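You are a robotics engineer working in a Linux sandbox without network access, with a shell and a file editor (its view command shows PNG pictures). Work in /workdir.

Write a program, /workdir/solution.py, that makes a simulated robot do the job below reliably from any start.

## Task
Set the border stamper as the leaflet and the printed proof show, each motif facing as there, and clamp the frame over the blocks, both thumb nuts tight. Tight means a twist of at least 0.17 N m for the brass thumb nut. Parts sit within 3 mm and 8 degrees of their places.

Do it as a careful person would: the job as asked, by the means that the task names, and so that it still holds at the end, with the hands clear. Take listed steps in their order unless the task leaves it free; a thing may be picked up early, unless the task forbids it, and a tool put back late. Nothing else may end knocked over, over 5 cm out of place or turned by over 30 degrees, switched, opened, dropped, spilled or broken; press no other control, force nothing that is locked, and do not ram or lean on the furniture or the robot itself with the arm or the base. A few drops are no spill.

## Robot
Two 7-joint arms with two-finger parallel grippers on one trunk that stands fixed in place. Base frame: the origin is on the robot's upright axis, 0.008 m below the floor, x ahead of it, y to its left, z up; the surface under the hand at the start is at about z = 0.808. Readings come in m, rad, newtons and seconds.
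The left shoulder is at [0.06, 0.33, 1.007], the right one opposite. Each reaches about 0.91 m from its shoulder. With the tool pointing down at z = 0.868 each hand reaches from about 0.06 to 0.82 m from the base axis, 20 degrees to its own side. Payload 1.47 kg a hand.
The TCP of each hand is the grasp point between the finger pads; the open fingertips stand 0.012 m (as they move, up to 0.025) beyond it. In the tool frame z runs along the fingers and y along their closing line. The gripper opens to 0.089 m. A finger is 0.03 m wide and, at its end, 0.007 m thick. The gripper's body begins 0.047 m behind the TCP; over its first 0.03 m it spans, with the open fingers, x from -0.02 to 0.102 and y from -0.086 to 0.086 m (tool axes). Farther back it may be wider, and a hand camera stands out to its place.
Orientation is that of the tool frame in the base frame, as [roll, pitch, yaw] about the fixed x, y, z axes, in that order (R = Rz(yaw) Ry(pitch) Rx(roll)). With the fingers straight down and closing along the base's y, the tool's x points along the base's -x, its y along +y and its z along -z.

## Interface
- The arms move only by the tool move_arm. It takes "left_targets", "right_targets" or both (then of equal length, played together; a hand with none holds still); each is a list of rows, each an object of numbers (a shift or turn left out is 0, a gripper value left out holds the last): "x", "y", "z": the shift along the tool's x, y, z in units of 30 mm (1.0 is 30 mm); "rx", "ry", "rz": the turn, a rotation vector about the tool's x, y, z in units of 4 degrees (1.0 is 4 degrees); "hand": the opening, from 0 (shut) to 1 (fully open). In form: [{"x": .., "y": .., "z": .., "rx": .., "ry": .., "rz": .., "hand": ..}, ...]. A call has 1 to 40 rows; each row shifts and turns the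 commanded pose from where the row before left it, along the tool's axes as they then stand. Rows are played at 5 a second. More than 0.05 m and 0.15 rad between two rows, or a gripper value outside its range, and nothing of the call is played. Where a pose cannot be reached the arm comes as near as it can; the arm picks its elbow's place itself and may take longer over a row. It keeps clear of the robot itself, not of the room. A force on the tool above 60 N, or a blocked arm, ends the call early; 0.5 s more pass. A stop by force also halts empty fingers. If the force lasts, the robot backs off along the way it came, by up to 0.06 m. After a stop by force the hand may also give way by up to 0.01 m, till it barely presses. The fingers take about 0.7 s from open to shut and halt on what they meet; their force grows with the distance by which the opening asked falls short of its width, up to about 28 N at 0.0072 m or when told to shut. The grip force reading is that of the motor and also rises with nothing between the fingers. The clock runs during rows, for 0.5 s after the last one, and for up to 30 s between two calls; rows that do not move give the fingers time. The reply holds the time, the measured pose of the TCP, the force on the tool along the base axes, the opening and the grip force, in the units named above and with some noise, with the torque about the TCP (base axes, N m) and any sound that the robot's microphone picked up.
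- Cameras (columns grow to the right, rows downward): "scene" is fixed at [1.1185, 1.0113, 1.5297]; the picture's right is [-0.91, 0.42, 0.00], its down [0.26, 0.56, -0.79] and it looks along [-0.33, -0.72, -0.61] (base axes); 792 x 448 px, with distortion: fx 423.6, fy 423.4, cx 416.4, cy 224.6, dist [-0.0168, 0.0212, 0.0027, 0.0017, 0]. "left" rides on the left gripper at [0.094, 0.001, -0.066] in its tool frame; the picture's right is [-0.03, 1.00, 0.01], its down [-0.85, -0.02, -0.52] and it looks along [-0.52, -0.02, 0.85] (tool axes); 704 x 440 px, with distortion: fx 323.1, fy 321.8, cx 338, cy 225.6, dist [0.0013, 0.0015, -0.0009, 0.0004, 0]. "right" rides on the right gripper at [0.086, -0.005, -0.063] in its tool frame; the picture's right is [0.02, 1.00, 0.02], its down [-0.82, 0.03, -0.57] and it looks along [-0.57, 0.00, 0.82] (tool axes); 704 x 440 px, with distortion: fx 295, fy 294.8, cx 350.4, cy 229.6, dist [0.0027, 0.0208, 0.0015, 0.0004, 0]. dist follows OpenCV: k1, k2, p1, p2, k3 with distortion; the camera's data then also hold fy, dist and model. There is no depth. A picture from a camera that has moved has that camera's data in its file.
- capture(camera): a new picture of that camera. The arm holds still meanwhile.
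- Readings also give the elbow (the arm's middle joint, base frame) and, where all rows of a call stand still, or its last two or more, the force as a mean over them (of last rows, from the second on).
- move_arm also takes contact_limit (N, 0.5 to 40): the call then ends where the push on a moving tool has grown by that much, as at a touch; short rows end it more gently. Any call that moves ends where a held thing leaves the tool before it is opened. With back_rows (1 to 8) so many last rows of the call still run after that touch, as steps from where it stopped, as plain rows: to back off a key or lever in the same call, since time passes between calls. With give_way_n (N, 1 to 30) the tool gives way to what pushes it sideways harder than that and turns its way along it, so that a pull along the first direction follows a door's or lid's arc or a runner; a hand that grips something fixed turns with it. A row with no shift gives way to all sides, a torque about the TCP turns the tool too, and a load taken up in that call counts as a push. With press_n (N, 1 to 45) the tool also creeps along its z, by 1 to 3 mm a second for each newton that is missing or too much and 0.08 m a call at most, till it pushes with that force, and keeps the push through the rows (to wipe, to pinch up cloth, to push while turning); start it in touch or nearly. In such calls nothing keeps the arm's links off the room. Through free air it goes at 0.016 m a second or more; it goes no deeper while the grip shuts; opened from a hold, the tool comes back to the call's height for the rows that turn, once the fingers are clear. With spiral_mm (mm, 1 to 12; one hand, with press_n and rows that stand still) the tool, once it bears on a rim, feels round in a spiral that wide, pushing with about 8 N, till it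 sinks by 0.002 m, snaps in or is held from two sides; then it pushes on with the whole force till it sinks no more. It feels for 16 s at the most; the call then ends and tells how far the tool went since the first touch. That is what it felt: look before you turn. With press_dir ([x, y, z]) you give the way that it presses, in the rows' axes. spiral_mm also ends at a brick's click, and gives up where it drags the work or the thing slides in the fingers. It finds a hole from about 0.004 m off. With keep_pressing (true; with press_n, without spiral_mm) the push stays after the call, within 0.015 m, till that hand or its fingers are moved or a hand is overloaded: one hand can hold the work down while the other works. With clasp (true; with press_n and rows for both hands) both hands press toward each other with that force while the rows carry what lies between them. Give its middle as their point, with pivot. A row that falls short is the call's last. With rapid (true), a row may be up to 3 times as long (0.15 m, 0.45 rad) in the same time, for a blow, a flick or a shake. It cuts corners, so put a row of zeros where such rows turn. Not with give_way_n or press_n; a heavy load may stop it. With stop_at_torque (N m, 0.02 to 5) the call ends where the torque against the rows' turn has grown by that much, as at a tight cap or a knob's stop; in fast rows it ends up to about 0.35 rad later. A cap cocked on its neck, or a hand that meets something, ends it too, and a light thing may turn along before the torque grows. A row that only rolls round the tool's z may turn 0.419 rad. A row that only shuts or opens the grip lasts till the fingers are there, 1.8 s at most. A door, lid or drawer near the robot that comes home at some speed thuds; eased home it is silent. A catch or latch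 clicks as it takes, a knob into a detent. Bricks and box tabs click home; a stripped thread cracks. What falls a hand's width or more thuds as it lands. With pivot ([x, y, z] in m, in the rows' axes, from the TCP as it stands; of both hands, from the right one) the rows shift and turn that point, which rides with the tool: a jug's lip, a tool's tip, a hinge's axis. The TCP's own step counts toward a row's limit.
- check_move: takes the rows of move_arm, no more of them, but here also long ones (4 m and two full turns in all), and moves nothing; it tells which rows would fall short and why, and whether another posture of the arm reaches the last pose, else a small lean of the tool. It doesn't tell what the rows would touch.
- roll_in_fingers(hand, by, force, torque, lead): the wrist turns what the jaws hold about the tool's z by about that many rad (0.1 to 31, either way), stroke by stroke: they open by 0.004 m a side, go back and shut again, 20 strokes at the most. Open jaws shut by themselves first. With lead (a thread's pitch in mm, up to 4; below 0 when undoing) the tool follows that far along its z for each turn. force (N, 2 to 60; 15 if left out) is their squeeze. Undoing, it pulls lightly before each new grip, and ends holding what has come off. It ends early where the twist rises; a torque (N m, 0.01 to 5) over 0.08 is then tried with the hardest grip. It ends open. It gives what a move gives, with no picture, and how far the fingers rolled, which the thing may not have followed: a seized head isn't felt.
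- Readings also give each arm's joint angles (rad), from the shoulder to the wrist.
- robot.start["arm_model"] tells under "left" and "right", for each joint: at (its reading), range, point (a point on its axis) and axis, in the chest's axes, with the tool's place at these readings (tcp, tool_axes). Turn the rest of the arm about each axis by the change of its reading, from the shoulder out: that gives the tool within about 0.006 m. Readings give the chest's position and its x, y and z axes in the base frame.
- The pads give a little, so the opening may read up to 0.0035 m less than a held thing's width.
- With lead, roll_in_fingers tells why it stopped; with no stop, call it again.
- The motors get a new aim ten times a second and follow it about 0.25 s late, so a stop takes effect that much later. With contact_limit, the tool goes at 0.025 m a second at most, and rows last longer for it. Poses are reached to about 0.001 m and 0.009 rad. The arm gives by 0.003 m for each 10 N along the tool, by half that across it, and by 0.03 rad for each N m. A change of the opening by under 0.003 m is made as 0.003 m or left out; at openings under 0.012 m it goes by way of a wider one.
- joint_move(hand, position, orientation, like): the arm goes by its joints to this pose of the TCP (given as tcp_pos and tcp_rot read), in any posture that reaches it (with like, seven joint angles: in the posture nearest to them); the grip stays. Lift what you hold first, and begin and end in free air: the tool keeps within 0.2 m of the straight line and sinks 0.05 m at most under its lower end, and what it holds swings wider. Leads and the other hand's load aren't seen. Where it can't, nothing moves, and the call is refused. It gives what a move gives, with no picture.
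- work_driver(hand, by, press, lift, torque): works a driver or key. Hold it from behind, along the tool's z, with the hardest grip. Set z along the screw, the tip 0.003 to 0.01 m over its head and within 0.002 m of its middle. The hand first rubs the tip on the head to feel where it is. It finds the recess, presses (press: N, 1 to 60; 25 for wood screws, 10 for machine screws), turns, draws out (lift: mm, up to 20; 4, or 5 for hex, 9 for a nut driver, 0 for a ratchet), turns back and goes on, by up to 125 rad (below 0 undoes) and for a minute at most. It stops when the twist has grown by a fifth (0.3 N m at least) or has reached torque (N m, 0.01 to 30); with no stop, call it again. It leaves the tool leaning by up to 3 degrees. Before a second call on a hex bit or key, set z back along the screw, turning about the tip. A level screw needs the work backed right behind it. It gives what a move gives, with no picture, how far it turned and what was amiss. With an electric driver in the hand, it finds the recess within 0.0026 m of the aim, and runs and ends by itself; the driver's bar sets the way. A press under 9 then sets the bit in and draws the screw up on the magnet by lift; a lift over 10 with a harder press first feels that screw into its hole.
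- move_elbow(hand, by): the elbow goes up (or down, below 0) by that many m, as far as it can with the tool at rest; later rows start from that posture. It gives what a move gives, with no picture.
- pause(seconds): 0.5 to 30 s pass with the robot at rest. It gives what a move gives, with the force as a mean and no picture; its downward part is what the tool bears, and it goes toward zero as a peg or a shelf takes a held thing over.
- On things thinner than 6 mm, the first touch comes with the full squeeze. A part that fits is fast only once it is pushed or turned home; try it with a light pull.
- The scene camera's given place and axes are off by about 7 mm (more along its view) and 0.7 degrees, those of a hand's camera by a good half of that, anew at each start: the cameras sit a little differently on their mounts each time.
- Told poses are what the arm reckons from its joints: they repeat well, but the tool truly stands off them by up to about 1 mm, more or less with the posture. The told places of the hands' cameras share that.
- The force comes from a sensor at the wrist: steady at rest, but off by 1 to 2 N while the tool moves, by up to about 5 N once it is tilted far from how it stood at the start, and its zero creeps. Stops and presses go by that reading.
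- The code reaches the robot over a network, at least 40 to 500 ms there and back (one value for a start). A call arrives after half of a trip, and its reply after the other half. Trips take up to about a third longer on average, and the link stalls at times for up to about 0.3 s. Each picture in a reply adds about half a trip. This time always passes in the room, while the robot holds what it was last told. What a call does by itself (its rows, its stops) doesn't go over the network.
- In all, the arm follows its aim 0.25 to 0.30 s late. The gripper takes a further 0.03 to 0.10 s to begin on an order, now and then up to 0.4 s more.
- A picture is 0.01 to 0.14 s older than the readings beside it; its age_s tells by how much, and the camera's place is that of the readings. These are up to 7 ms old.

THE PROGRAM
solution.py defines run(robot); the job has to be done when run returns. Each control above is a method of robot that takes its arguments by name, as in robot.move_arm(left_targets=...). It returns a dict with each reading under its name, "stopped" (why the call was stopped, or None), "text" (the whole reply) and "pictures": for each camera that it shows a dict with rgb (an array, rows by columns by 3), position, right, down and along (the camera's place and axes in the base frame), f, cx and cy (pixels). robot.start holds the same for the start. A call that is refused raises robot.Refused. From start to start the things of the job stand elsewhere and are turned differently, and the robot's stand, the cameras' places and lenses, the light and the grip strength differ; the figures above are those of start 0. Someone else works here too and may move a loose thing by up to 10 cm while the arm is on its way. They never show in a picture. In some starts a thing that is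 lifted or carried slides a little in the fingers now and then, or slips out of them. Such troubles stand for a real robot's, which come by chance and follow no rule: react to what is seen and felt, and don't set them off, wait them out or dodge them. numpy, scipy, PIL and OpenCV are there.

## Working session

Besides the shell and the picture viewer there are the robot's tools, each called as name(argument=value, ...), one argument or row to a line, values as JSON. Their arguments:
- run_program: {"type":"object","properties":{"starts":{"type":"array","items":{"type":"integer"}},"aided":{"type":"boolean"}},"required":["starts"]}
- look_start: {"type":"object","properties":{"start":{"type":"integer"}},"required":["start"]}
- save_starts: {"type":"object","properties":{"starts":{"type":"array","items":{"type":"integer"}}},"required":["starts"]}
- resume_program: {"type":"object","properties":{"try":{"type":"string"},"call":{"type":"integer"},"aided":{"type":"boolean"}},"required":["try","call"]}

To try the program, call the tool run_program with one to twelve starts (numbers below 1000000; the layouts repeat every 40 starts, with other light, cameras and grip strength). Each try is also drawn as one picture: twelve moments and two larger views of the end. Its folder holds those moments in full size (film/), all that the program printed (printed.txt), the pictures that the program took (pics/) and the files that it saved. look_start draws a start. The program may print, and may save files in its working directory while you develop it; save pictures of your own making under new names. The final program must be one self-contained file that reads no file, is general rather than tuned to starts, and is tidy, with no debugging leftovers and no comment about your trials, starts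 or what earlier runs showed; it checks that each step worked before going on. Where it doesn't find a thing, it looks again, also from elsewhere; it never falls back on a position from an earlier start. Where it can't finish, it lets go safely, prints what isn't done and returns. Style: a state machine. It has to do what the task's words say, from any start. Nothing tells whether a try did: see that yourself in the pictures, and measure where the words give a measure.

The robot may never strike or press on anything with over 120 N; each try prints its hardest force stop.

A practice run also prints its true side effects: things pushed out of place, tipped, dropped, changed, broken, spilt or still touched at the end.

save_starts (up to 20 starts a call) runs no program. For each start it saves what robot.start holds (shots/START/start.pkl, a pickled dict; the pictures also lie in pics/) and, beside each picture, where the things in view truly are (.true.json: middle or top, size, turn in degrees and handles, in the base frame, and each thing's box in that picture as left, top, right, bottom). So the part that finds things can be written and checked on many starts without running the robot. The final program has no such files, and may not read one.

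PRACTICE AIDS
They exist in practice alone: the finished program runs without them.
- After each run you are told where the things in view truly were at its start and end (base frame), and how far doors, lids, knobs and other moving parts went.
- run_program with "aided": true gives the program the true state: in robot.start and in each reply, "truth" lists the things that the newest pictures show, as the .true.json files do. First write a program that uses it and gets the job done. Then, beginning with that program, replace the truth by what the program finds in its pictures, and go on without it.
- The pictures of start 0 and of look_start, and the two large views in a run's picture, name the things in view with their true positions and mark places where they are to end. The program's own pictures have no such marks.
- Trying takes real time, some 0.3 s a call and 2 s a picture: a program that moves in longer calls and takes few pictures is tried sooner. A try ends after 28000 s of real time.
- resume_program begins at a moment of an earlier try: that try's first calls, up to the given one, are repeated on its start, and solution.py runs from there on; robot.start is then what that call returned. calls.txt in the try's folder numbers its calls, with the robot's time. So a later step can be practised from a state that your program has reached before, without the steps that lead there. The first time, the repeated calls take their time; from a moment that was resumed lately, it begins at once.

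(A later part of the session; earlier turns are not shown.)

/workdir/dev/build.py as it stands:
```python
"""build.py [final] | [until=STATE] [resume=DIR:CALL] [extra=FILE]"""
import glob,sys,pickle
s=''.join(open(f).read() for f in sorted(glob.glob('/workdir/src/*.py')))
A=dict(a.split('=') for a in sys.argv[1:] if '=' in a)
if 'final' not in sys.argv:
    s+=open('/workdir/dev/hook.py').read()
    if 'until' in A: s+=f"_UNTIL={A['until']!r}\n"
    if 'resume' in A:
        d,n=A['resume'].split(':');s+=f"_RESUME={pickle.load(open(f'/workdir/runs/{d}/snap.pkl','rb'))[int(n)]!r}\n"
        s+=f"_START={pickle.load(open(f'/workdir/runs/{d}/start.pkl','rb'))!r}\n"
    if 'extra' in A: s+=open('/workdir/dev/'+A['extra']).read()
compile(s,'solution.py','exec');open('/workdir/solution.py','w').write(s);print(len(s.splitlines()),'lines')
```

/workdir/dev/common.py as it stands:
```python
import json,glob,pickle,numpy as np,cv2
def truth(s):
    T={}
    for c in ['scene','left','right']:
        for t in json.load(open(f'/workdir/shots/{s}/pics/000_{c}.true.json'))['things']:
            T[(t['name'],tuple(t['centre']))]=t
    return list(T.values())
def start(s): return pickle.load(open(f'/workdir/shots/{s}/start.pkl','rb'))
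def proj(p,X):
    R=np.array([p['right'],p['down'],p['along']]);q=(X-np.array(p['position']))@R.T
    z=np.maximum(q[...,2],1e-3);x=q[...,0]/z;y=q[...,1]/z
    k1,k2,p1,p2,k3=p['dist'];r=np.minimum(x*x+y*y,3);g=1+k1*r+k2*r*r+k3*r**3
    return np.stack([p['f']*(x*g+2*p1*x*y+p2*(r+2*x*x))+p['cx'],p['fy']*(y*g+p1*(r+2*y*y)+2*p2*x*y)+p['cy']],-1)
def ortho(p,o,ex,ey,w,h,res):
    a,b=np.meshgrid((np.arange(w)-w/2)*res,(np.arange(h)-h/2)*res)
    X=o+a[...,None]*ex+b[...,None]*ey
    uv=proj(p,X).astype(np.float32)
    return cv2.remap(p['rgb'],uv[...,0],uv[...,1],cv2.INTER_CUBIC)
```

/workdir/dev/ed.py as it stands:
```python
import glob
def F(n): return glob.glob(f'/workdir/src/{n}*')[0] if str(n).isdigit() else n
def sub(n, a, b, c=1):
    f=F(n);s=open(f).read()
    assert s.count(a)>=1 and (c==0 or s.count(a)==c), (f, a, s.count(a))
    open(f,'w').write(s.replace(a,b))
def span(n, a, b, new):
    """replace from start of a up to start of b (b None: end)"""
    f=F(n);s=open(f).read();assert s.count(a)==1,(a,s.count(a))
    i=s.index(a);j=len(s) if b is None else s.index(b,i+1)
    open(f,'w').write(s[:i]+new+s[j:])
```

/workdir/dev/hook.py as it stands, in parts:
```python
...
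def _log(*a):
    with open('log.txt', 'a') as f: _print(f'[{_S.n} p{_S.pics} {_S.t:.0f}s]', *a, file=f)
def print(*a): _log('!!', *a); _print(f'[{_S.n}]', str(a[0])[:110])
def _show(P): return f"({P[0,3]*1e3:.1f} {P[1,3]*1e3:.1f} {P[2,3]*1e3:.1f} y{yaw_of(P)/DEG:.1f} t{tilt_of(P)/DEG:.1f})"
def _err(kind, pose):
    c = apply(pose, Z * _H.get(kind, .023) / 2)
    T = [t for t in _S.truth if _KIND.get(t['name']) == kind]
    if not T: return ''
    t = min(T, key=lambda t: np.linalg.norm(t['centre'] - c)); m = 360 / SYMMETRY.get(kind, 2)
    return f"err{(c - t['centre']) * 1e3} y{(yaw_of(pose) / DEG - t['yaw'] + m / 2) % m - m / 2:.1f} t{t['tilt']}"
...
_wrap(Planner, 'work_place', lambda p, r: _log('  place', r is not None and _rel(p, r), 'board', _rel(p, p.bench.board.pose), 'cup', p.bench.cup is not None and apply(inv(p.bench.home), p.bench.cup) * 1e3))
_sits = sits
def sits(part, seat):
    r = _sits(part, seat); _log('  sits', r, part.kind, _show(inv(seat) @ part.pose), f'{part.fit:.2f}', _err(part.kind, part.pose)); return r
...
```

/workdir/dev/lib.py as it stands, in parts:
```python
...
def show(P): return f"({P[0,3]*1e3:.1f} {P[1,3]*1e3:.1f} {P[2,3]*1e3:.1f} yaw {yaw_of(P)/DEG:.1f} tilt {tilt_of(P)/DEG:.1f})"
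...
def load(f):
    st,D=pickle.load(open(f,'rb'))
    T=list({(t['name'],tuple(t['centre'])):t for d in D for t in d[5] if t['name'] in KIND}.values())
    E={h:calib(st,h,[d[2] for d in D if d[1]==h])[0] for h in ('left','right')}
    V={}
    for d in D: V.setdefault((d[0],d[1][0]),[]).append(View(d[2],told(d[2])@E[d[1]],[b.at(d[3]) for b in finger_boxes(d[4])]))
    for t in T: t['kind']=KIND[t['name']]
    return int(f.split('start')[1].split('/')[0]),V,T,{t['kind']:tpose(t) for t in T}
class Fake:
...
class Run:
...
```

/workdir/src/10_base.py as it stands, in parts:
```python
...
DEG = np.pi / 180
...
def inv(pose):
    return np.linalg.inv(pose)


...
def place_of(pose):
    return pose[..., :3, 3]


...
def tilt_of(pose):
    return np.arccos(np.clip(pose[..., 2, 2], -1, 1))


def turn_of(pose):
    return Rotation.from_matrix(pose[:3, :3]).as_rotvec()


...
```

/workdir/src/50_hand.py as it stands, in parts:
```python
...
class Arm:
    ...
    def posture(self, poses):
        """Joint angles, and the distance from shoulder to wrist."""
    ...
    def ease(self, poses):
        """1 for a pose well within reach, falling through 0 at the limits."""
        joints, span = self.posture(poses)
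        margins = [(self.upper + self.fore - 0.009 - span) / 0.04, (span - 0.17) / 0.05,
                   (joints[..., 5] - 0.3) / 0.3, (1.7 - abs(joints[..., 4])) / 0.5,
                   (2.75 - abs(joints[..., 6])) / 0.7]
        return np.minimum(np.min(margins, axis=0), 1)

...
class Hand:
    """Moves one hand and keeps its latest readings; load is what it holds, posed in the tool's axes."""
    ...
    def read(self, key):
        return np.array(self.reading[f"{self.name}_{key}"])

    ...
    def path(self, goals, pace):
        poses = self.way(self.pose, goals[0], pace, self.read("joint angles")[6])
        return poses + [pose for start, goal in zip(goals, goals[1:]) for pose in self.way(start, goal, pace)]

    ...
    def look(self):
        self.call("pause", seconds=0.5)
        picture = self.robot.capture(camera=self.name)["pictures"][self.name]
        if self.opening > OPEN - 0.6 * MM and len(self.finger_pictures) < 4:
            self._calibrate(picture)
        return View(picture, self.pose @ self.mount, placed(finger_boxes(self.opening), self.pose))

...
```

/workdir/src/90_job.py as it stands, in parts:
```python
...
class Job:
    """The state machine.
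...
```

resume_program(
  try="019_start3",
  call=260,
  aided=true,
)

```text
start 3: the program ran to its end; ended at 715 s after 149 calls; force stops 0; side effects: bs block5 is still touched; picture: runs/020_start3/film.png
truly, at the start (base frame, m): stamper bed middle [0.786, 0.034, 0.813], turned -130.0 degrees; green leaf block middle [0.518, -0.343, 0.807], turned -60.0 degrees; blue flower block middle [0.37, -0.283, 0.807], turned 19.0 degrees; green leaf block middle [0.585, -0.271, 0.811], turned 64.0 degrees; yellow diamond block middle [0.502, -0.265, 0.815], turned -127.0 degrees; red heart block middle [0.44, -0.232, 0.815], turned 164.0 degrees; yellow diamond block middle [0.317, -0.247, 0.807], turned -101.0 degrees; green leaf block middle [0.596, -0.142, 0.815], turned -152.0 degrees; blue flower block middle [0.662, -0.175, 0.807], turned -70.0 degrees; green leaf block middle [0.356, -0.152, 0.807], turned -4.0 degrees; clamp frame middle [0.704, 0.097, 0.815], turned -133.0 degrees; brass thumb nut middle [0.492, -0.04, 0.811], turned 64.0 degrees; brass thumb nut middle [0.546, -0.069, 0.811], turned 59.0 degrees; block board middle [0.518, -0.173, 0.799], turned -121.0 degrees; filling cup middle [0.522, -0.485, 0.843], turned 12.0 degrees; trigger middle [0.603, -0.524, 0.945], turned to -0.0 degrees (shut 0.0, open 17.0)
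truly, at the end (base frame, m): stamper bed middle [0.546, -0.16, 0.82], turned -152.0 degrees; green leaf block middle [0.599, -0.131, 0.823], turned -151.0 degrees; blue flower block middle [0.626, -0.116, 0.823], turned -62.0 degrees; green leaf block middle [0.692, 0.161, 0.815], turned 140.0 degrees; yellow diamond block middle [0.572, -0.145, 0.824], turned -152.0 degrees; red heart block middle [0.546, -0.159, 0.824], turned -151.0 degrees; yellow diamond block middle [0.517, -0.174, 0.863], turned 28.0 degrees; green leaf block middle [0.652, -0.102, 0.823], turned 28.0 degrees; blue flower block middle [0.621, 0.085, 0.815], turned 80.0 degrees; green leaf block middle [0.356, -0.152, 0.807], turned -4.0 degrees; clamp frame middle [0.704, 0.097, 0.815], turned -133.0 degrees; brass thumb nut middle [0.492, -0.04, 0.811], turned 64.0 degrees; brass thumb nut middle [0.546, -0.068, 0.811], turned 59.0 degrees; block board middle [0.518, -0.173, 0.799], turned -121.0 degrees; wooden clapper middle [0.63, -0.44, 0.817], turned -39.0 degrees; silicone iron rest middle [0.746, -0.355, 0.799], turned -42.0 degrees
truly, parts that move: trigger turns from 0 (shut) to 17 (open) degrees: -0 at the start, -0 to -0 on the way, -0 at the end; filler flap turns from 0 (shut) to 125 (open) degrees: 0 at the start, 0 to 0 on the way, 0 at the end; spray button slides from 0 (shut) to 5 (open) mm: -0 at the start, -0 to -0 on the way, -0 at the end
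```

```bash
cd /workdir && dev/lg 020_start3 0 999 260 | grep -v "feel\|press None"
```

```text
[10 p3] bed True (300.6 -61.2 8.0 y-20.4 t0.0) 0.72 err[-1.7 1.2 0.9] y0.2 t1
[13 p4] confirm right diamond (517.0 -176.5 -0.0 y29.6 t0.0) 0.81 err[ 0.3 1. -0.1] y0.3 t0
[17 p4] held diamond 20.0 (0.1 -0.0 33.8 y0.0 t180.0)
[21 p5] load (0.2 0.2 33.8 y-0.2 t180.0) err[-0.6 -0.5 -0.5] y0.5 t0
[21 p5] bed True (300.7 -59.8 8.0 y-20.4 t0.0) 0.61 err[-0.8 0.3 0.9] y0.2 t1
[24 p6] load (0.3 0.2 33.8 y-0.3 t180.0) err[-0.6 -1. 0. ] y0.7 t0
[24 p6] bed True (300.0 -59.8 8.0 y-20.5 t0.0) 0.53 err[-0.2 0.8 0.9] y0.1 t1
[31 p6] X touch (0, 0) -> [-0.4 1. 1.7] rot [ 0.1 -0. -0.4] F [-0.3 0.1 -0.5] stopped in row 10 (right hand): the force on the tool changed by as much as was asked; the commanded pose now lies on the row's line, as far along as the tool got []
[32 p6] X push (0, 0) -> [-0. 0.8 1.8] rot [-0.2 -0. -0.2] F [-1.8 0.3 -7.5] None []
[39 p6] X touch (0, 0) -> [ 0.1 0.1 -2.4] rot [-0.1 -0. 0.2] F [-0.3 0.7 -0. ] stopped in row 8 (right hand): the force on the tool changed by as much as was asked; the commanded pose now lies on the row's line, as far along as the tool got []
[40 p6] press stopped in row 3 (right hand): it sank and bears again, or is held from two sides; the commanded pose is now the measured one [1.1705, 0.8467]
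[40 p6] X spiral (0, 0) -> [-0.2 0.1 1.5] rot [-0.2 -1.2 -0.1] F [ 0.2 0.1 -0.2] stopped in row 3 (right hand): it sank and bears again, or is held from two sides; the commanded pose is now the measured one ['the right tool went since the first touch: [-0.0003
[47 p6] X touch (0, 0) -> [ 0.1 0.1 -2.9] rot [ 0. -0.2 -0.1] F [ 0. 0. -0.3] stopped in row 7 (right hand): the force on the tool changed by as much as was asked; the commanded pose now lies on the row's line, as far along as the tool got []
[48 p6] X give (0, 0) -> [-1.3 -0.3 1.9] rot [-0.2 -0.4 -0.1] F [-0.2 -0.5 -8.6] None []
[52 p7] load (0.2 0.2 33.8 y-0.3 t180.0) err[-0.6 -1.1 -0.3] y-0.1 t0
[52 p7] bed True (301.4 -60.3 8.0 y-20.4 t0.0) 0.62 err[-0.6 -0. 0.9] y0.2 t1
[59 p7] X touch (1.2, 0) -> [ 1.8 -0.3 -4. ] rot [-0.1 0.2 -0.1] F [ 0.1 0.5 -0.5] stopped in row 7 (right hand): the force on the tool changed by as much as was asked; the commanded pose now lies on the row's line, as far along as the tool got []
[60 p7] X push (1.2, 0) -> [ 2.5 -0.1 -3.8] rot [-0.2 0.5 -0.1] F [-1.9 0.4 -7.5] None []
[67 p7] X touch (1.2, 0) -> [ 1.5 0.5 -3.9] rot [-0.3 0.1 0. ] F [-0.4 0. -0.3] stopped in row 6 (right hand): the force on the tool changed by as much as was asked; the commanded pose now lies on the row's line, as far along as the tool got []
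[68 p7] press stopped in row 3 (right hand): it sank and bears again, or is held from two sides; the commanded pose is now the measured one [1.1705, 0.8466]
[68 p7] X spiral (1.2, 0) -> [-1.8 0.8 1.6] rot [-0.1 -0. -0.1] F [ 0.3 0.1 -0.7] stopped in row 3 (right hand): it sank and bears again, or is held from two sides; the commanded pose is now the measured one ['the right tool went since the first touch: [-0.003
[71 p7] X touch (1.2, 0) -> [ 1.4 0.1 -4. ] rot [ 0. -0. -0.1] F [-0.3 -0.1 -0.8] stopped in row 6 (right hand): the force on the tool changed by as much as was asked; the commanded pose now lies on the row's line, as far along as the tool got []
[72 p7] X give (1.2, 0) -> [ 2.2 0.2 -3.7] rot [-0.1 0.6 -0.1] F [-0.6 -0.1 -7.6] None []
[76 p8] load (0.2 0.2 33.8 y-0.3 t180.0) err[-0.5 -0.6 -0.2] y0.4 t0
[76 p8] bed True (301.3 -60.4 8.0 y-20.5 t0.0) 0.62 err[-0.6 0.2 0.9] y0.2 t1
[83 p8] X touch (0, -1.2) -> [-0.2 -1.2 -3.2] rot [ 0. -0.3 -0.1] F [ 0. 0.8 -0.5] stopped in row 7 (right hand): the force on the tool changed by as much as was asked; the commanded pose now lies on the row's line, as far along as the tool got []
[84 p8] X push (0, -1.2) -> [ 0. -0.8 -2.9] rot [-0. 0.1 0.2] F [-2. 0.6 -6.7] None []
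[91 p8] X touch (0, -1.2) -> [-0. -1.1 -3. ] rot [ 0. -0.1 -0.3] F [-0.3 0.7 -0.5] stopped in row 7 (right hand): the force on the tool changed by as much as was asked; the commanded pose now lies on the row's line, as far along as the tool got []
[92 p8] press stopped in row 3 (right hand): it sank and bears again, or is held from two sides; the commanded pose is now the measured one [1.1705, 0.8466]
[92 p8] X spiral (0, -1.2) -> [-0.7 -0.1 1.6] rot [-0.2 -0.7 -1.3] F [-0.3 0.7 -0.6] stopped in row 3 (right hand): it sank and bears again, or is held from two sides; the commanded pose is now the measured one ['the right tool went since the first touch: [-0.
[97 p8] X touch (0, -1.2) -> [ 0.2 -1.2 -3. ] rot [ 0. -0. 0.] F [ 0.1 0.2 -0.5] stopped in row 7 (right hand): the force on the tool changed by as much as was asked; the commanded pose now lies on the row's line, as far along as the tool got []
[98 p8] X give (0, -1.2) -> [-0.5 -0.6 1.7] rot [-0.3 -0.4 0. ] F [-0.3 0.5 -7.3] None []
[102 p9] load (0.1 0.2 33.8 y-0.3 t180.0) err[-0.3 -1.3 -0.3] y0.3 t0
[102 p9] bed True (301.3 -60.5 8.0 y-20.5 t0.0) 0.61 err[0.3 0.2 0.9] y0.1 t1
[109 p9] X touch (-1.2, 1.2) -> [-1.2 1.1 -2.8] rot [-0.2 -0. -0.1] F [ 0.1 0.2 -0.2] stopped in row 6 (right hand): the force on the tool changed by as much as was asked; the commanded pose now lies on the row's line, as far along as the tool got []
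[110 p9] X push (-1.2, 1.2) -> [-0.5 0.5 -2.2] rot [-0.2 0.2 0. ] F [-3.8 -2.1 -7.8] None []
[117 p9] X touch (-1.2, 1.2) -> [-1.5 1. -2.2] rot [ 0.3 0.3 -0.1] F [ 0.1 -0.8 -0.2] stopped in row 6 (right hand): the force on the tool changed by as much as was asked; the commanded pose now lies on the row's line, as far along as the tool got []
[118 p9] press stopped in row 3 (right hand): it sank and bears again, or is held from two sides; the commanded pose is now the measured one [1.1706, 0.8464]
[118 p9] X spiral (-1.2, 1.2) -> [-6.1 2.2 1.8] rot [-0.2 0.5 -0.2] F [-3.2 -1.8 -3. ] stopped in row 3 (right hand): it sank and bears again, or is held from two sides; the commanded pose is now the measured one ['the right tool went since the first touch: [-
[121 p9] X touch (-1.2, 1.2) -> [-1.1 1.1 -4. ] rot [-0. 0.2 -0.2] F [-0.2 0.1 -0.6] stopped in row 6 (right hand): the force on the tool changed by as much as was asked; the commanded pose now lies on the row's line, as far along as the tool got []
[122 p9] X give (-1.2, 1.2) -> [ 0.2 1.2 -3.8] rot [-0.3 0.8 -0.1] F [-0.4 -0.6 -8. ] None []
[126 p10] load (0.1 0.2 33.8 y-0.3 t180.0) err[-0.8 -0.8 -0.2] y-0.1 t0
[126 p10] bed True (306.1 -59.9 8.0 y-21.1 t0.0) 0.60 err[-0.2 0.2 0.9] y0.5 t1
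[133 p10] X touch (2.5, 1) -> [ 4.3 1.3 -5.9] rot [ 0.1 0.1 -0.2] F [-0.8 -0.2 -0.7] stopped in row 3 (right hand): the force on the tool changed by as much as was asked; the commanded pose now lies on the row's line, as far along as the tool got []
[134 p10] X push (2.5, 1) -> [ 4.6 0.7 -4. ] rot [-0.1 0.2 -0.1] F [-4.6 -0.4 -8.3] None []
[137 p10] X touch (2.5, 1) -> [ 2.5 0.8 -4. ] rot [-0. 0.1 -0.2] F [-0.3 -0.1 -0.6] stopped in row 6 (right hand): the force on the tool changed by as much as was asked; the commanded pose now lies on the row's line, as far along as the tool got []
[138 p10] press stopped in row 3 (right hand): it sank and bears again, or is held from two sides; the commanded pose is now the measured one [1.1705, 0.8464]
[138 p10] X spiral (2.5, 1) -> [-2.6 3.1 1.8] rot [0.2 0.1 0.8] F [-0.1 -0.4 -0.5] stopped in row 3 (right hand): it sank and bears again, or is held from two sides; the commanded pose is now the measured one ['the right tool went since the first touch: [-0.00
[144 p10] X touch (2.5, 1) -> [ 2.4 1.3 -3.7] rot [-0.1 0.2 0. ] F [-0.1 0.2 -0.6] stopped in row 6 (right hand): the force on the tool changed by as much as was asked; the commanded pose now lies on the row's line, as far along as the tool got []
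[145 p10] X give (2.5, 1) -> [ 3.4 1.5 -3.5] rot [-0. 0.9 -0.1] F [-1.1 -0. -7.4] None []
[149 p11] load (0.0 0.2 33.8 y-0.3 t180.0) err[-1.1 -1.3 -0.1] y0.4 t0
[149 p11] bed True (303.3 -58.6 8.0 y-21.1 t0.0) 0.60 err[-0.5 0.4 0.9] y0.6 t1
```

```bash
cd /workdir && sed -n 444,452p runs/019_start1/calls.txt | cut -c1-300; dev/lg 019_start3 408 462 200; dev/lg 019_start2 160 270 200 | grep -v parts; grep place runs/019_start2/log.txt; cat > dev/t.py <<'EOF'
from lib import *
for s,ns in ((1,range(81,91)),(3,range(68,76))):
    R=Run(f'019_start{s}');H={h:Hand(Fake(start(s)),h) for h in ('left','right')}
    for n in ns:
        L=R.looks[n-1];print(s,n,L['n'],L['hand'],show(L['pose']),H[L['hand']].arm.posture(L['pose']),H[L['hand']].arm.ease(L['pose']).round(2))
EOF
cd dev; timeout 100 python t.py | cut -c1-200
```

```text
444 834.6 s move_arm
445 835.8 s pause
446 835.9 s capture
447 838.3 s move_arm
448 839.9 s pause
449 840.7 s move_arm
450 841.8 s move_arm
451 843.1 s move_arm
452 844.7 s pause
[408 p68] feel False [0.1 0.1 1.7] -0.00 [-0.8 -0.4 3.1]
[408 p68] FIT right flower tool off [-1.7 0.5 1.3] lean 0 head 179
[410 p68] SET_BLOCK cpu 123
[414 p69] confirm left leaf (-35.8 -154.4 8.0 y-89.8 t0.0) 0.68 err[ 0.1 -0.1 -0.1] y-0.1 t0
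[418 p69] feel False [-0.6 0.1 -0.2] 0.10 [ 0.5 -0.2 0.5]
[419 p69] held leaf 20.0 (0.5 -0.0 33.6 y180.0 t179.9)
[421 p69] !! SET_BLOCK: the left hand did not arrive: out of reach
[421 p69] RECOVER cpu 123
[424 p69] !! RECOVER: the left hand did not arrive: out of reach
[424 p69] RECOVER cpu 123
[429 p69] feel True [ 0.1 0. 12.3] 0.25 [0.4 0. 1. ]
[431 p69] put (302.0 -148.0 8.0 y-0.0 t0.0)
[438 p71] !! RECOVER: the left hand did not arrive: out of reach
[438 p71] RECOVER cpu 124
[448 p73] !! RECOVER: the left hand did not arrive: out of reach
[448 p73] RECOVER cpu 124
[458 p75] !! RECOVER: the left hand did not arrive: out of reach
[458 p75] WITHDRAW cpu 125
[462 p75] !! Not done: 1 blocks are not set; the frame is not on; 2 of the nuts are not tight; the stamper is not back in its place.
[462 p75] end cpu 125
[163 p34] feel True [ 0.7 0.4 11.6] -0.25 [-0.5 0.5 1. ]
[165 p34] put (92.0 -136.0 8.0 y-30.0 t0.0)
[165 p34] CLEAR_LANE cpu 63
[165 p34] CHECK_LANE cpu 63
[174 p37] PULL_BED cpu 67
[177 p38] bed True (1.0 1.7 0.0 y-0.2 t0.0) 0.73 err[-0.1 -0. -0.6] y-0.4 t0
[179 p38] feel False [-0. 0.5 0.1] 0.19 [-0.8 0.7 0.2]
[180 p38] held bed 56.1 (108.3 -0.0 129.5 y180.0 t140.1)
[181 p38] !! PULL_BED: the bed has slipped out of the fingers
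[181 p38] RECOVER cpu 67
[193 p41] bed True (107.3 -1.9 8.0 y-0.5 t0.0) 0.54 err[ -1.1 -29.4 3.4] y0.3 t2
[202 p44] COUNT_PARTS cpu 73
[202 p44] CLEAR_LANE cpu 73
[205 p45] confirm right nut (398.0 81.2 0.0 y-3.9 t0.0) 0.88 err[-0.8 0.7 -0.9] y9.0 t0
[208 p45] feel False [-0.2 0. 0. ] -0.36 [-0.3 0.1 0.9]
[209 p45] held nut 25.6 (-9.1 -0.0 32.4 y90.0 t150.2)
[213 p45] feel True [ 0.4 -0.3 11.8] 0.11 [-0.7 0.5 1. ]
[215 p45] put (530.0 -4.0 0.0 y90.0 t0.0)
[215 p45] CLEAR_LANE cpu 74
[215 p45] CHECK_LANE cpu 74
[224 p48] PULL_BED cpu 81
[227 p49] bed True (108.6 -1.7 8.0 y-0.6 t0.0) 0.56 err[ -0.9 -30.6 3.4] y0.2 t2
[229 p49] feel False [ 0.2 -0.1 0.6] -0.15 [0. 0.9 0.4]
[230 p49] held bed 56.1 (143.0 0.0 81.8 y-180.0 t160.1)
[231 p49] !! PULL_BED: the bed has slipped out of the fingers
[231 p49] RECOVER cpu 82
[243 p52] bed True (122.6 -3.5 8.0 y-0.6 t0.0) 0.55 err[ -0.7 -29.6 3.4] y0.2 t2
[252 p55] COUNT_PARTS cpu 93
[252 p55] CLEAR_LANE cpu 93
[252 p55] CHECK_LANE cpu 93
[261 p58] PULL_BED cpu 99
[264 p59] bed True (123.5 -3.1 8.0 y-0.5 t0.0) 0.56 err[ -0.2 -30.5 3.4] y0.3 t2
[266 p59] feel False [-0.1 0.3 -0.7] 0.26 [-0.3 0.7 1. ]
[267 p59] held bed 56.1 (142.4 -0.0 82.1 y180.0 t159.9)
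[268 p59] !! PULL_BED: the bed has slipped out of the fingers
[268 p59] RECOVER cpu 99
[98 p29 194s]   place (293.8 8.9 0.0 y3.0 t0.0) board (333.2 -36.7 0.0 y6.3 t0.0) cup [552.5 171.5   0. ]
1 81 434 left (446.0 178.2 919.6 yaw -41.4 tilt 162.4) (array([ 0.2823, -0.2413,  0.    ,  2.5015,  0.3684,  0.7226, -0.7172]), np.float64(0.32571299773680784)) 1.0
1 82 437 left (417.7 219.1 888.3 yaw -67.2 tilt 139.1) (array([ 0.1239, -0.3808,  0.    ,  2.8042,  1.2165,  0.5739, -2.0285]), np.float64(0.23909795935662478)) 0.91
1 83 440 left (414.2 133.3 912.2 yaw -49.2 tilt 159.1) (array([ 0.5935, -0.2969,  0.    ,  2.6004, -0.4443,  0.6203,  0.1014]), np.float64(0.29799993411370784)) 1.0
1 84 443 left (304.8 31.8 917.5 yaw -45.2 tilt 163.4) (array([ 0.9164, -0.3961,  0.    ,  2.6711, -0.1682,  0.5997,  0.2624]), np.float64(0.2778193606121511)) 1.0
1 85 446 left (335.0 78.1 910.7 yaw -35.4 tilt 149.5) (array([ 0.5745, -0.4218,  0.    ,  2.7317,  0.7561,  0.6559, -0.6872]), np.float64(0.2602943856673724)) 1.0
1 86 457 left (476.1 1.7 938.6 yaw -44.6 tilt 163.6) (array([ 0.6753,  0.0497,  0.    ,  2.1622, -0.0447,  0.6451, -0.063 ]), np.float64(0.41488256033848564)) 1.0
1 87 460 left (507.4 48.5 931.1 yaw -35.8 tilt 149.6) (array([ 0.4101,  0.1065,  0.    ,  2.1202,  0.6931,  0.803 , -0.7515]), np.float64(0.4251746871793411)) 1.0
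1 88 463 left (484.2 67.4 911.4 yaw -90.4 tilt 141.9) (array([ 0.4643, -0.0308,  0.    ,  2.4012,  1.0795,  0.4967, -1.9487]), np.float64(0.35309968542411807)) 0.66
1 89 466 left (275.7 44.4 918.2 yaw -44.9 tilt 163.3) (array([ 0.9679, -0.5092,  0.    ,  2.752 , -0.1863,  0.6362,  0.3283]), np.float64(0.2543622718345817)) 1.0
1 90 469 left (305.6 89.8 909.8 yaw -35.3 tilt 149.6) (array([ 0.5908, -0.5539,  0.    ,  2.8331,  0.7274,  0.672 , -0.635 ]), np.float64(0.2305899054883757)) 1.0
3 68 402 right (468.8 -200.3 858.1 yaw 29.4 tilt 179.6) (array([ 0.3051,  0.0251,  0.    ,  2.3531,  0.0088,  0.7616, -0.2143]), np.float64(0.365754884992003)) 1.0
3 69 414 left (692.5 162.7 890.1 yaw -40.3 tilt 179.8) (array([ 0.2598,  0.7148,  0.    ,  1.2414, -0.0044,  1.1856, -0.4425]), np.float64(0.5926131053152732)) 1.0
3 70 434 left (502.0 -115.4 953.3 yaw -43.9 tilt 157.9) (array([ 0.7945,  0.2895,  0.    ,  1.851 , -0.0421,  0.616 ,  0.0608]), np.float64(0.48668268221834826)) 1.0
3 71 437 left (534.8 -66.4 935.9 yaw -32.9 tilt 144.8) (array([ 0.5912,  0.3   ,  0.    ,  1.905 ,  0.7862,  0.6594, -0.6524]), np.float64(0.4749841288885673)) 1.0
3 72 444 left (503.5 -114.0 954.4 yaw -43.9 tilt 157.5) (array([ 0.7909,  0.2853,  0.    ,  1.8571, -0.0406,  0.607 ,  0.0563]), np.float64(0.4853794151840362)) 1.0
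3 73 447 left (535.8 -66.7 936.6 yaw -32.5 tilt 144.4) (array([ 0.587 ,  0.3035,  0.    ,  1.8986,  0.7969,  0.6685, -0.6564]), np.float64(0.4763932177438828)) 1.0
3 74 454 left (503.9 -114.1 953.5 yaw -43.9 tilt 157.5) (array([ 0.7915,  0.2875,  0.    ,  1.8566, -0.048 ,  0.6055,  0.0631]), np.float64(0.48548612758664283)) 1.0
3 75 457 left (534.9 -66.6 937.3 yaw -32.5 tilt 144.6) (array([ 0.5882,  0.3008,  0.    ,  1.8993,  0.7876,  0.6702, -0.6454]), np.float64(0.47623275006107946)) 1.0
```

View /workdir/runs/019_start3/film.png

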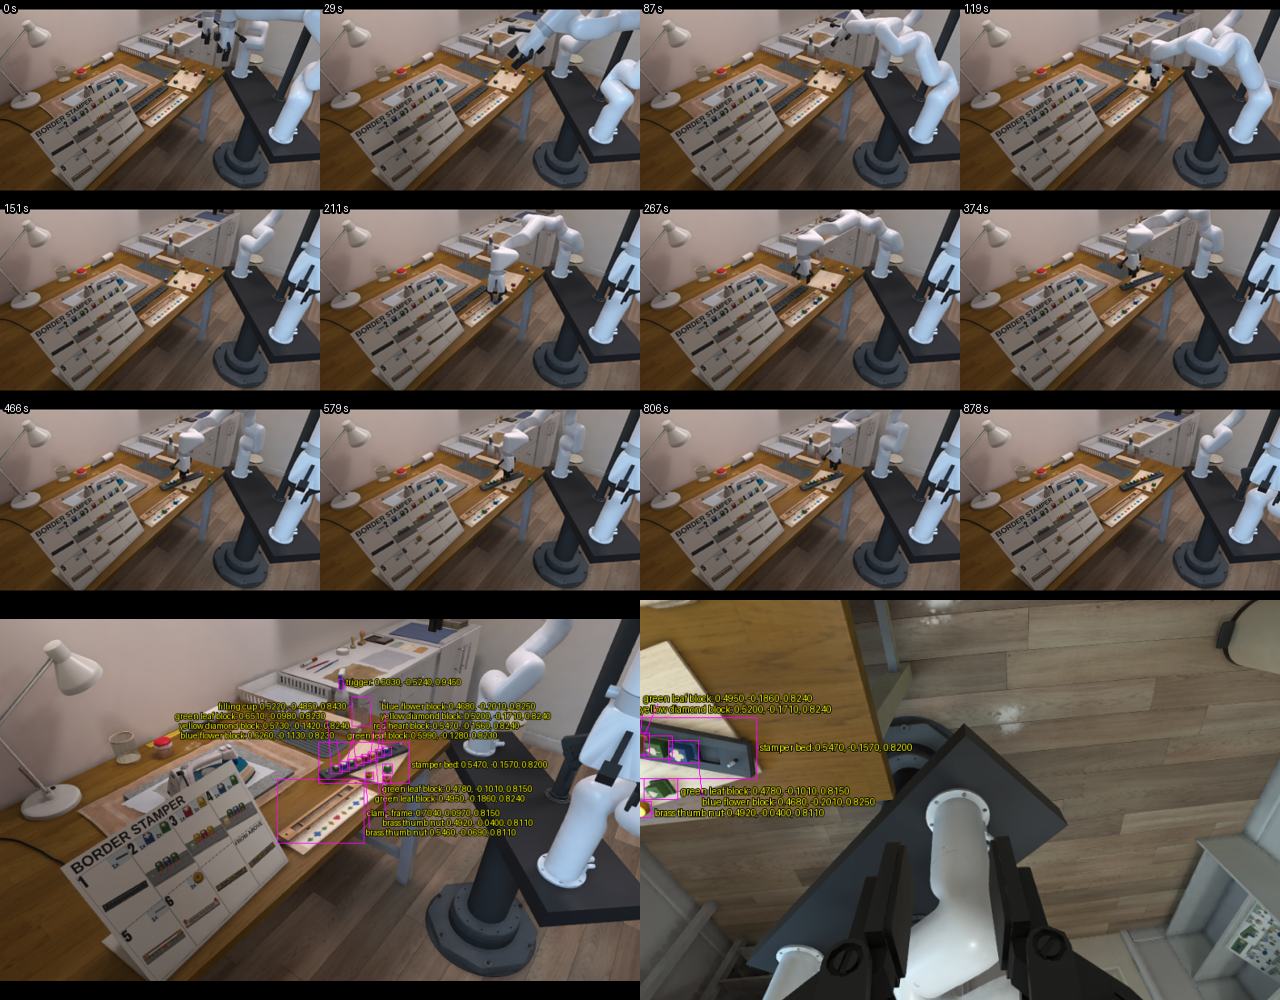

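```bash
cd /workdir/dev && python - <<'EOF'
from ed import *
H='/workdir/dev/hook.py'
sub(H,"_sits = sits\n","""_move = Hand.move
def _moved(h, *goals, **k):
    try: _move(h, *goals, **k)
    except Setback:
        _log('  SHORT', h.name, _show(h.pose), 'goal', _show(goals[-1]), 'n', len(goals), 'joints', list(h.read('joint angles')), 'elbow', h.read('elbow') * 1e3, [l for l in h.reading['text'].split(chr(10)) if not l.startswith(('left_', 'right_', 'chest', 'time'))]); raise
Hand.move = _moved
_sits = sits
""")
sub(H,"list(h.read('joint angles'))","h.read('joint angles').tolist()")
EOF
python -c "
from lib import *
print(start(3)['arm_model']['left']['range'])"
cat > x2.py <<'EOF'
def _rows(h, poses):
    rows = []
    for before, after in zip([h.pose] + poses, poses):
        step = inv(before) @ after
        rows.append(dict(zip(("x", "y", "z", "rx", "ry", "rz"), map(float, np.r_[place_of(step) / 0.03, turn_of(step) / (4 * DEG)]))))
    return rows
def _moved2(h, *goals, **k):
    try: _moved(h, *goals, **k)
    except Setback:
        _log(h.robot.check_move(**{h.name + '_targets': _rows(h, h.path([goals[-1]], .04))})['text'][:900]); raise
Hand.move = _moved2
Job.MOST_SETBACKS = 2
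EOF
cd ..; python dev/build.py resume=019_start3:410 extra=x2.py
```

```text
[[-3.05433, 3.05433], [-2.02458, 2.05949], [-3.05433, 3.05433], [-0.05236, 3.15905], [-3.05433, 3.05433], [-1.65806, 3.10669], [-3.05433, 3.05433]]
2054 lines
```

resume_program(
  try="019_start3",
  call=410,
  aided=true,
)

```text
start 3: the program ran to its end; ended at 846 s after 24 calls; force stops 0; side effects: none; picture: runs/021_start3/film.png
truly, at the start (base frame, m): stamper bed middle [0.786, 0.034, 0.813], turned -130.0 degrees; green leaf block middle [0.518, -0.343, 0.807], turned -60.0 degrees; blue flower block middle [0.37, -0.283, 0.807], turned 19.0 degrees; green leaf block middle [0.585, -0.271, 0.811], turned 64.0 degrees; yellow diamond block middle [0.502, -0.265, 0.815], turned -127.0 degrees; red heart block middle [0.44, -0.232, 0.815], turned 164.0 degrees; yellow diamond block middle [0.317, -0.247, 0.807], turned -101.0 degrees; green leaf block middle [0.596, -0.142, 0.815], turned -152.0 degrees; blue flower block middle [0.662, -0.175, 0.807], turned -70.0 degrees; green leaf block middle [0.356, -0.152, 0.807], turned -4.0 degrees; clamp frame middle [0.704, 0.097, 0.815], turned -133.0 degrees; brass thumb nut middle [0.492, -0.04, 0.811], turned 64.0 degrees; brass thumb nut middle [0.546, -0.069, 0.811], turned 59.0 degrees; block board middle [0.518, -0.173, 0.799], turned -121.0 degrees; filling cup middle [0.522, -0.485, 0.843], turned 12.0 degrees; trigger middle [0.603, -0.524, 0.945], turned to -0.0 degrees (shut 0.0, open 17.0)
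truly, at the end (base frame, m): stamper bed middle [0.547, -0.157, 0.82], turned -151.0 degrees; green leaf block middle [0.599, -0.128, 0.823], turned -151.0 degrees; blue flower block middle [0.626, -0.113, 0.823], turned -61.0 degrees; green leaf block middle [0.493, -0.095, 0.815], turned -137.0 degrees; yellow diamond block middle [0.573, -0.142, 0.824], turned -151.0 degrees; red heart block middle [0.547, -0.156, 0.824], turned -152.0 degrees; yellow diamond block middle [0.52, -0.171, 0.824], turned -151.0 degrees; green leaf block middle [0.651, -0.098, 0.823], turned 29.0 degrees; blue flower block middle [0.468, -0.201, 0.825], turned 119.0 degrees; green leaf block middle [0.495, -0.186, 0.824], turned 29.0 degrees; clamp frame middle [0.704, 0.097, 0.815], turned -133.0 degrees; brass thumb nut middle [0.492, -0.04, 0.811], turned 64.0 degrees; brass thumb nut middle [0.546, -0.069, 0.811], turned 59.0 degrees; trigger middle [0.603, -0.524, 0.945], turned to -0.0 degrees (shut 0.0, open 17.0); filling cup middle [0.522, -0.485, 0.843], turned 12.0 degrees
truly, parts that move: trigger turns from 0 (shut) to 17 (open) degrees: -0 at the start, -0 to -0 on the way, -0 at the end; spray button slides from 0 (shut) to 5 (open) mm: -0 at the start, -0 to -0 on the way, -0 at the end; steam dial turns from 0 (shut) to 120 (open) degrees: 0 at the start, 0 to 0 on the way, 0 at the end
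[11] SET_BLOCK: the left hand did not arrive: out of reach
[15] RECOVER: the left hand did not arrive: out of reach
[19] RECOVER: the left hand did not arrive: out of reach
[24] Not done: 1 blocks are not set; the frame is not on; 2 of the nuts are not tight; the stamper is not back in i
```

```bash
cd /workdir && cut -c1-900 runs/021_start3/log.txt | grep -v "feel\|press None"; cat > dev/x2.py <<'EOF'
_follow = Hand.follow
def _piecewise(h, poses, opening=None, **o):
    if o.get('contact_limit') != 25: return _follow(h, poses, opening, **o)
    _log('grip force', h.read('gripper_force'), len(poses))
    for k in range(0, len(poses), 3):
        s = _follow(h, poses[k:k + 3], **o); F = h.read('contact_force'); h.look()
        B = [t['centre'] for t in _S.truth if t['name'] == 'block board']
        _log(k, s, F, h.read('contact_force'), f'{h.opening * 1e3:.1f}', _err('bed', h.pose @ h.load.pose), f'{tilt_of(h.pose @ h.load.pose) / DEG:.1f}', B)
        if s: return s
Hand.follow = _piecewise
Job.MOST_SETBACKS = 0
EOF
python dev/build.py resume=019_start2:174 extra=x2.py until=SET_BLOCK
```

```text
[1 p0 807s] FIND_BED cpu 1
[1 p0 807s] SET_BLOCK cpu 1
[5 p1 814s]   confirm left leaf (-36.1 -154.4 8.0 y-89.6 t0.0) 0.67 err[ 0.3  0.1 -0.1] y-0.0 t0
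[8 p1 819s]   held leaf 20.0 (-0.6 -0.0 33.9 y-180.0 t179.8)
[10 p1 824s]   SHORT left (532.5 -79.1 888.0 y4.5 t179.8) goal (442.5 -215.2 886.3 y29.5 t179.8) n 1 joints [3.06, -1.288, -1.559, 1.36, -1.295, 1.635, 1.367] elbow [ 345.1  300.8 1090.1] ['left hand out of reach, approached as far as the arm can: row 13 (row 13: joint 1 at its end (1 is at the shoulder); short by 0.022 m and 0.052 rad)', "left joints allow a turn about the tool's z of: [4.363, -1.571]"]
[11 p1 824s] left hand would fall short: row 1, 2, 3, 4, 5 (row 1: joint 1 at its end (1 is at the shoulder); short by 0.032 m and 0.087 rad; another posture of the arm reaches the last pose)
[11 p1 824s] !! SET_BLOCK: the left hand did not arrive: out of reach
[11 p1 824s] RECOVER cpu 1
[14 p1 828s]   SHORT left (504.2 -90.9 894.3 y35.1 t179.4) goal (487.0 -99.6 892.3 y49.6 t179.8) n 1 joints [3.056, -1.267, -1.545, 1.433, -1.281, 1.63, 1.974] elbow [ 342.8  301.1 1096. ] ['left hand out of reach, approached as far as the arm can: row 5 (row 5: joint 1 at its end (1 is at the shoulder); short by 0.011 m and 0.122 rad)', "left joints allow a turn about the tool's z of: [4.887, -1.047]"]
[15 p1 828s] left hand would fall short: row 1, 2 (row 1: joint 1 at its end (1 is at the shoulder); short by 0.005 m and 0.052 rad; another posture of the arm reaches the last pose)
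[15 p1 828s] !! RECOVER: the left hand did not arrive: out of reach
[15 p1 828s] RECOVER cpu 2
[18 p1 833s]   SHORT left (492.0 -94.7 898.9 y42.8 t179.8) goal (478.6 -100.2 892.3 y49.6 t179.8) n 1 joints [3.058, -1.253, -1.543, 1.45, -1.26, 1.634, 2.129] elbow [ 340.9  301.  1100.1] ['left hand out of reach, approached as far as the arm can: row 2 (row 2: joint 1 at its end (1 is at the shoulder); short by 0.018 m and 0.122 rad)', "left joints allow a turn about the tool's z of: [5.061, -0.873]"]
[19 p1 833s] every row is in reach
[19 p1 833s] !! RECOVER: the left hand did not arrive: out of reach
[19 p1 833s] WITHDRAW cpu 2
[24 p1 846s] !! Not done: 1 blocks are not set; the frame is not on; 2 of the nuts are not tight; the stamper is not back in its place.
[24 p1 846s] end cpu 2
2054 lines
```

resume_program(
  try="019_start2",
  call=174,
  aided=true,
)

```text
start 2: the program ran to its end; ended at 414 s after 56 calls; force stops 0; side effects: none; picture: runs/022_start2/film.png
truly, at the start (base frame, m): stamper bed middle [0.715, 0.251, 0.812], turned -90.0 degrees; green leaf block middle [0.723, 0.03, 0.815], turned -137.0 degrees; blue flower block middle [0.621, -0.18, 0.815], turned -94.0 degrees; green leaf block middle [0.658, -0.109, 0.815], turned 34.0 degrees; yellow diamond block middle [0.584, -0.227, 0.806], turned 102.0 degrees; red heart block middle [0.6, -0.113, 0.815], turned 68.0 degrees; yellow diamond block middle [0.732, -0.065, 0.815], turned 67.0 degrees; green leaf block middle [0.64, -0.238, 0.806], turned 87.0 degrees; blue flower block middle [0.682, -0.054, 0.815], turned 144.0 degrees; green leaf block middle [0.727, -0.225, 0.806], turned 169.0 degrees; clamp frame middle [0.614, 0.213, 0.81], turned -155.0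 degrees; brass thumb nut middle [0.794, -0.147, 0.802], turned 17.0 degrees; brass thumb nut middle [0.604, 0.011, 0.81], turned 96.0 degrees; proof board middle [0.6, 0.232, 0.803], turned -83.0 degrees; block board middle [0.678, -0.082, 0.799], turned -84.0 degrees
truly, at the end (base frame, m): stamper bed middle [0.712, 0.019, 0.819], turned -91.0 degrees; green leaf block middle [0.578, 0.162, 0.814], turned -120.0 degrees; blue flower block middle [0.621, -0.182, 0.815], turned -94.0 degrees; green leaf block middle [0.615, -0.05, 0.815], turned -90.0 degrees; yellow diamond block middle [0.584, -0.227, 0.806], turned 102.0 degrees; red heart block middle [0.6, -0.113, 0.815], turned 68.0 degrees; yellow diamond block middle [0.583, 0.102, 0.814], turned 90.0 degrees; green leaf block middle [0.64, -0.238, 0.806], turned 87.0 degrees; blue flower block middle [0.66, -0.293, 0.806], turned -90.0 degrees; green leaf block middle [0.595, -0.286, 0.806], turned 119.0 degrees; clamp frame middle [0.622, 0.236, 0.815], turned -83.0 degrees; brass thumb nut middle [0.794, -0.147, 0.802], turned 17.0 degrees; brass thumb nut middle [0.604, 0.011, 0.81], turned 96.0 degrees
truly, parts that move: spray button slides from 0 (shut) to 5 (open) mm: -0 at the start, -0 to -0 on the way, -0 at the end; steam dial turns from 0 (shut) to 120 (open) degrees: 0 at the start, 0 to 0 on the way, 0 at the end; filler flap turns from 0 (shut) to 125 (open) degrees: 0 at the start, 0 to 0 on the way, 0 at the end; trigger turns from 0 (shut) to 17 (open) degrees: -0 at the start, -0 to -0 on the way, -0 at the end
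[52] PULL_BED: the bed has slipped out of the fingers
[56] Not done: 9 blocks are not set; the frame is not on; 2 of the nuts are not tight.
```

```bash
cd /workdir && dev/lg 022_start2 0 999 220
```

```text
[1 p0] FIND_BED cpu 1
[1 p0] PULL_BED cpu 1
[4 p1] bed True (1.2 1.6 0.0 y-0.2 t0.0) 0.73 err[-0.3 -0.2 -0.6] y-0.4 t0
[6 p1] feel False [ 0. 0.2 -1.4] -0.02 [-0.6 0.7 0.2]
[7 p1] held bed 56.1 (109.0 -0.0 128.2 y180.0 t140.0)
[7 p1] grip force 27.8 63
[10 p2] 0 None [-0.3 1.1 -5.4] [ 0.3 0.1 -8.5] 56.1 err[ 1.3 -0.1 -3.1] y-0.6 t0 1.3 [[0.678, -0.082, 0.799]]
[13 p3] 3 None [ 0.1 1.4 -8.8] [ 0.3 1.9 -8.6] 56.1 err[ 0.6 -0.6 0.8] y-0.3 t2 1.5 [[0.678, -0.082, 0.799]]
[16 p4] 6 None [ 1.2 1.3 -7.9] [ 0.3 1.5 -8.2] 56.1 err[-0.1 -0.6 0.7] y-0.4 t2 1.9 [[0.678, -0.082, 0.799]]
[19 p5] 9 None [ 0.7 0.6 -8.1] [ 0.9 0.4 -8.3] 56.1 err[ 0.3 -0.4 0.5] y0.4 t3 2.7 [[0.678, -0.082, 0.799]]
[22 p6] 12 None [-0.2 6.7 -8.8] [ 0. 6.2 -8.5] 56.1 err[-2.3 -1.5 0.3] y1.4 t3 3.0 [[0.678, -0.082, 0.799]]
[25 p7] 15 None [-1.5 5.1 -7.9] [-1.3 6. -8.1] 56.1 err[ 0.2 -3.2 0.2] y-0.2 t3 3.0 [[0.678, -0.082, 0.799]]
[28 p8] 18 None [-1. 6.8 -8.4] [-1.2 6.9 -8.3] 56.1 err[ 0.1 -4.8 2.1] y-0.3 t3 2.9 [[0.678, -0.082, 0.799]]
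[31 p9] 21 None [-2.2 6.3 -7.7] [-1.5 5.6 -7.6] 56.1 err[ 0.4 -5.9 1.7] y0.5 t2 3.1 [[0.678, -0.082, 0.799]]
[34 p10] 24 None [-1.7 6.4 -8.2] [-1.7 6.4 -8.1] 56.1 err[-0.4 -6.7 1.8] y0.4 t2 3.1 [[0.678, -0.082, 0.799]]
[37 p11] 27 None [-1.5 6.7 -8.6] [-1.2 6.5 -8.3] 56.1 err[ 0.6 -7.6 3. ] y0.3 t2 3.0 [[0.678, -0.082, 0.799]]
[40 p12] 30 None [-1. 6.6 -8.5] [-0.9 6.5 -8.1] 56.1 err[ 0. -7.9 3.8] y0.4 t2 2.8 [[0.678, -0.082, 0.799]]
[43 p13] 33 None [-1.6 7.4 -6.8] [-0.7 7.6 -7.8] 56.1 err[-0. -9.9 3.2] y0.2 t2 3.2 [[0.678, -0.082, 0.799]]
[46 p14] 36 None [-1.5 5.8 -6.3] [-0.8 6.2 -6.4] 56.1 err[ -0. -12.1 4.6] y0.4 t2 3.4 [[0.678, -0.082, 0.799]]
[49 p15] 39 None [-0.3 6.7 -6.7] [ 0.1 7. -7.1] 56.1 err[ -0.8 -12.8 3.6] y0.2 t2 4.3 [[0.678, -0.082, 0.799]]
[52 p16] 42 stopped in row 3 (right hand): the held thing left the tool; the commanded pose is now the measured one [-0.8 0.9 0.3] [-0.7 0.8 0.5] 0.0 err[ 3.4 -32.9 4. ] y-0.4 t1 5.0 [[0.678, -0.082, 0.799]]
[52 p16] !! PULL_BED: the bed has slipped out of the fingers
[52 p16] WITHDRAW cpu 3
[56 p16] !! Not done: 9 blocks are not set; the frame is not on; 2 of the nuts are not tight.
[56 p16] end cpu 3
```

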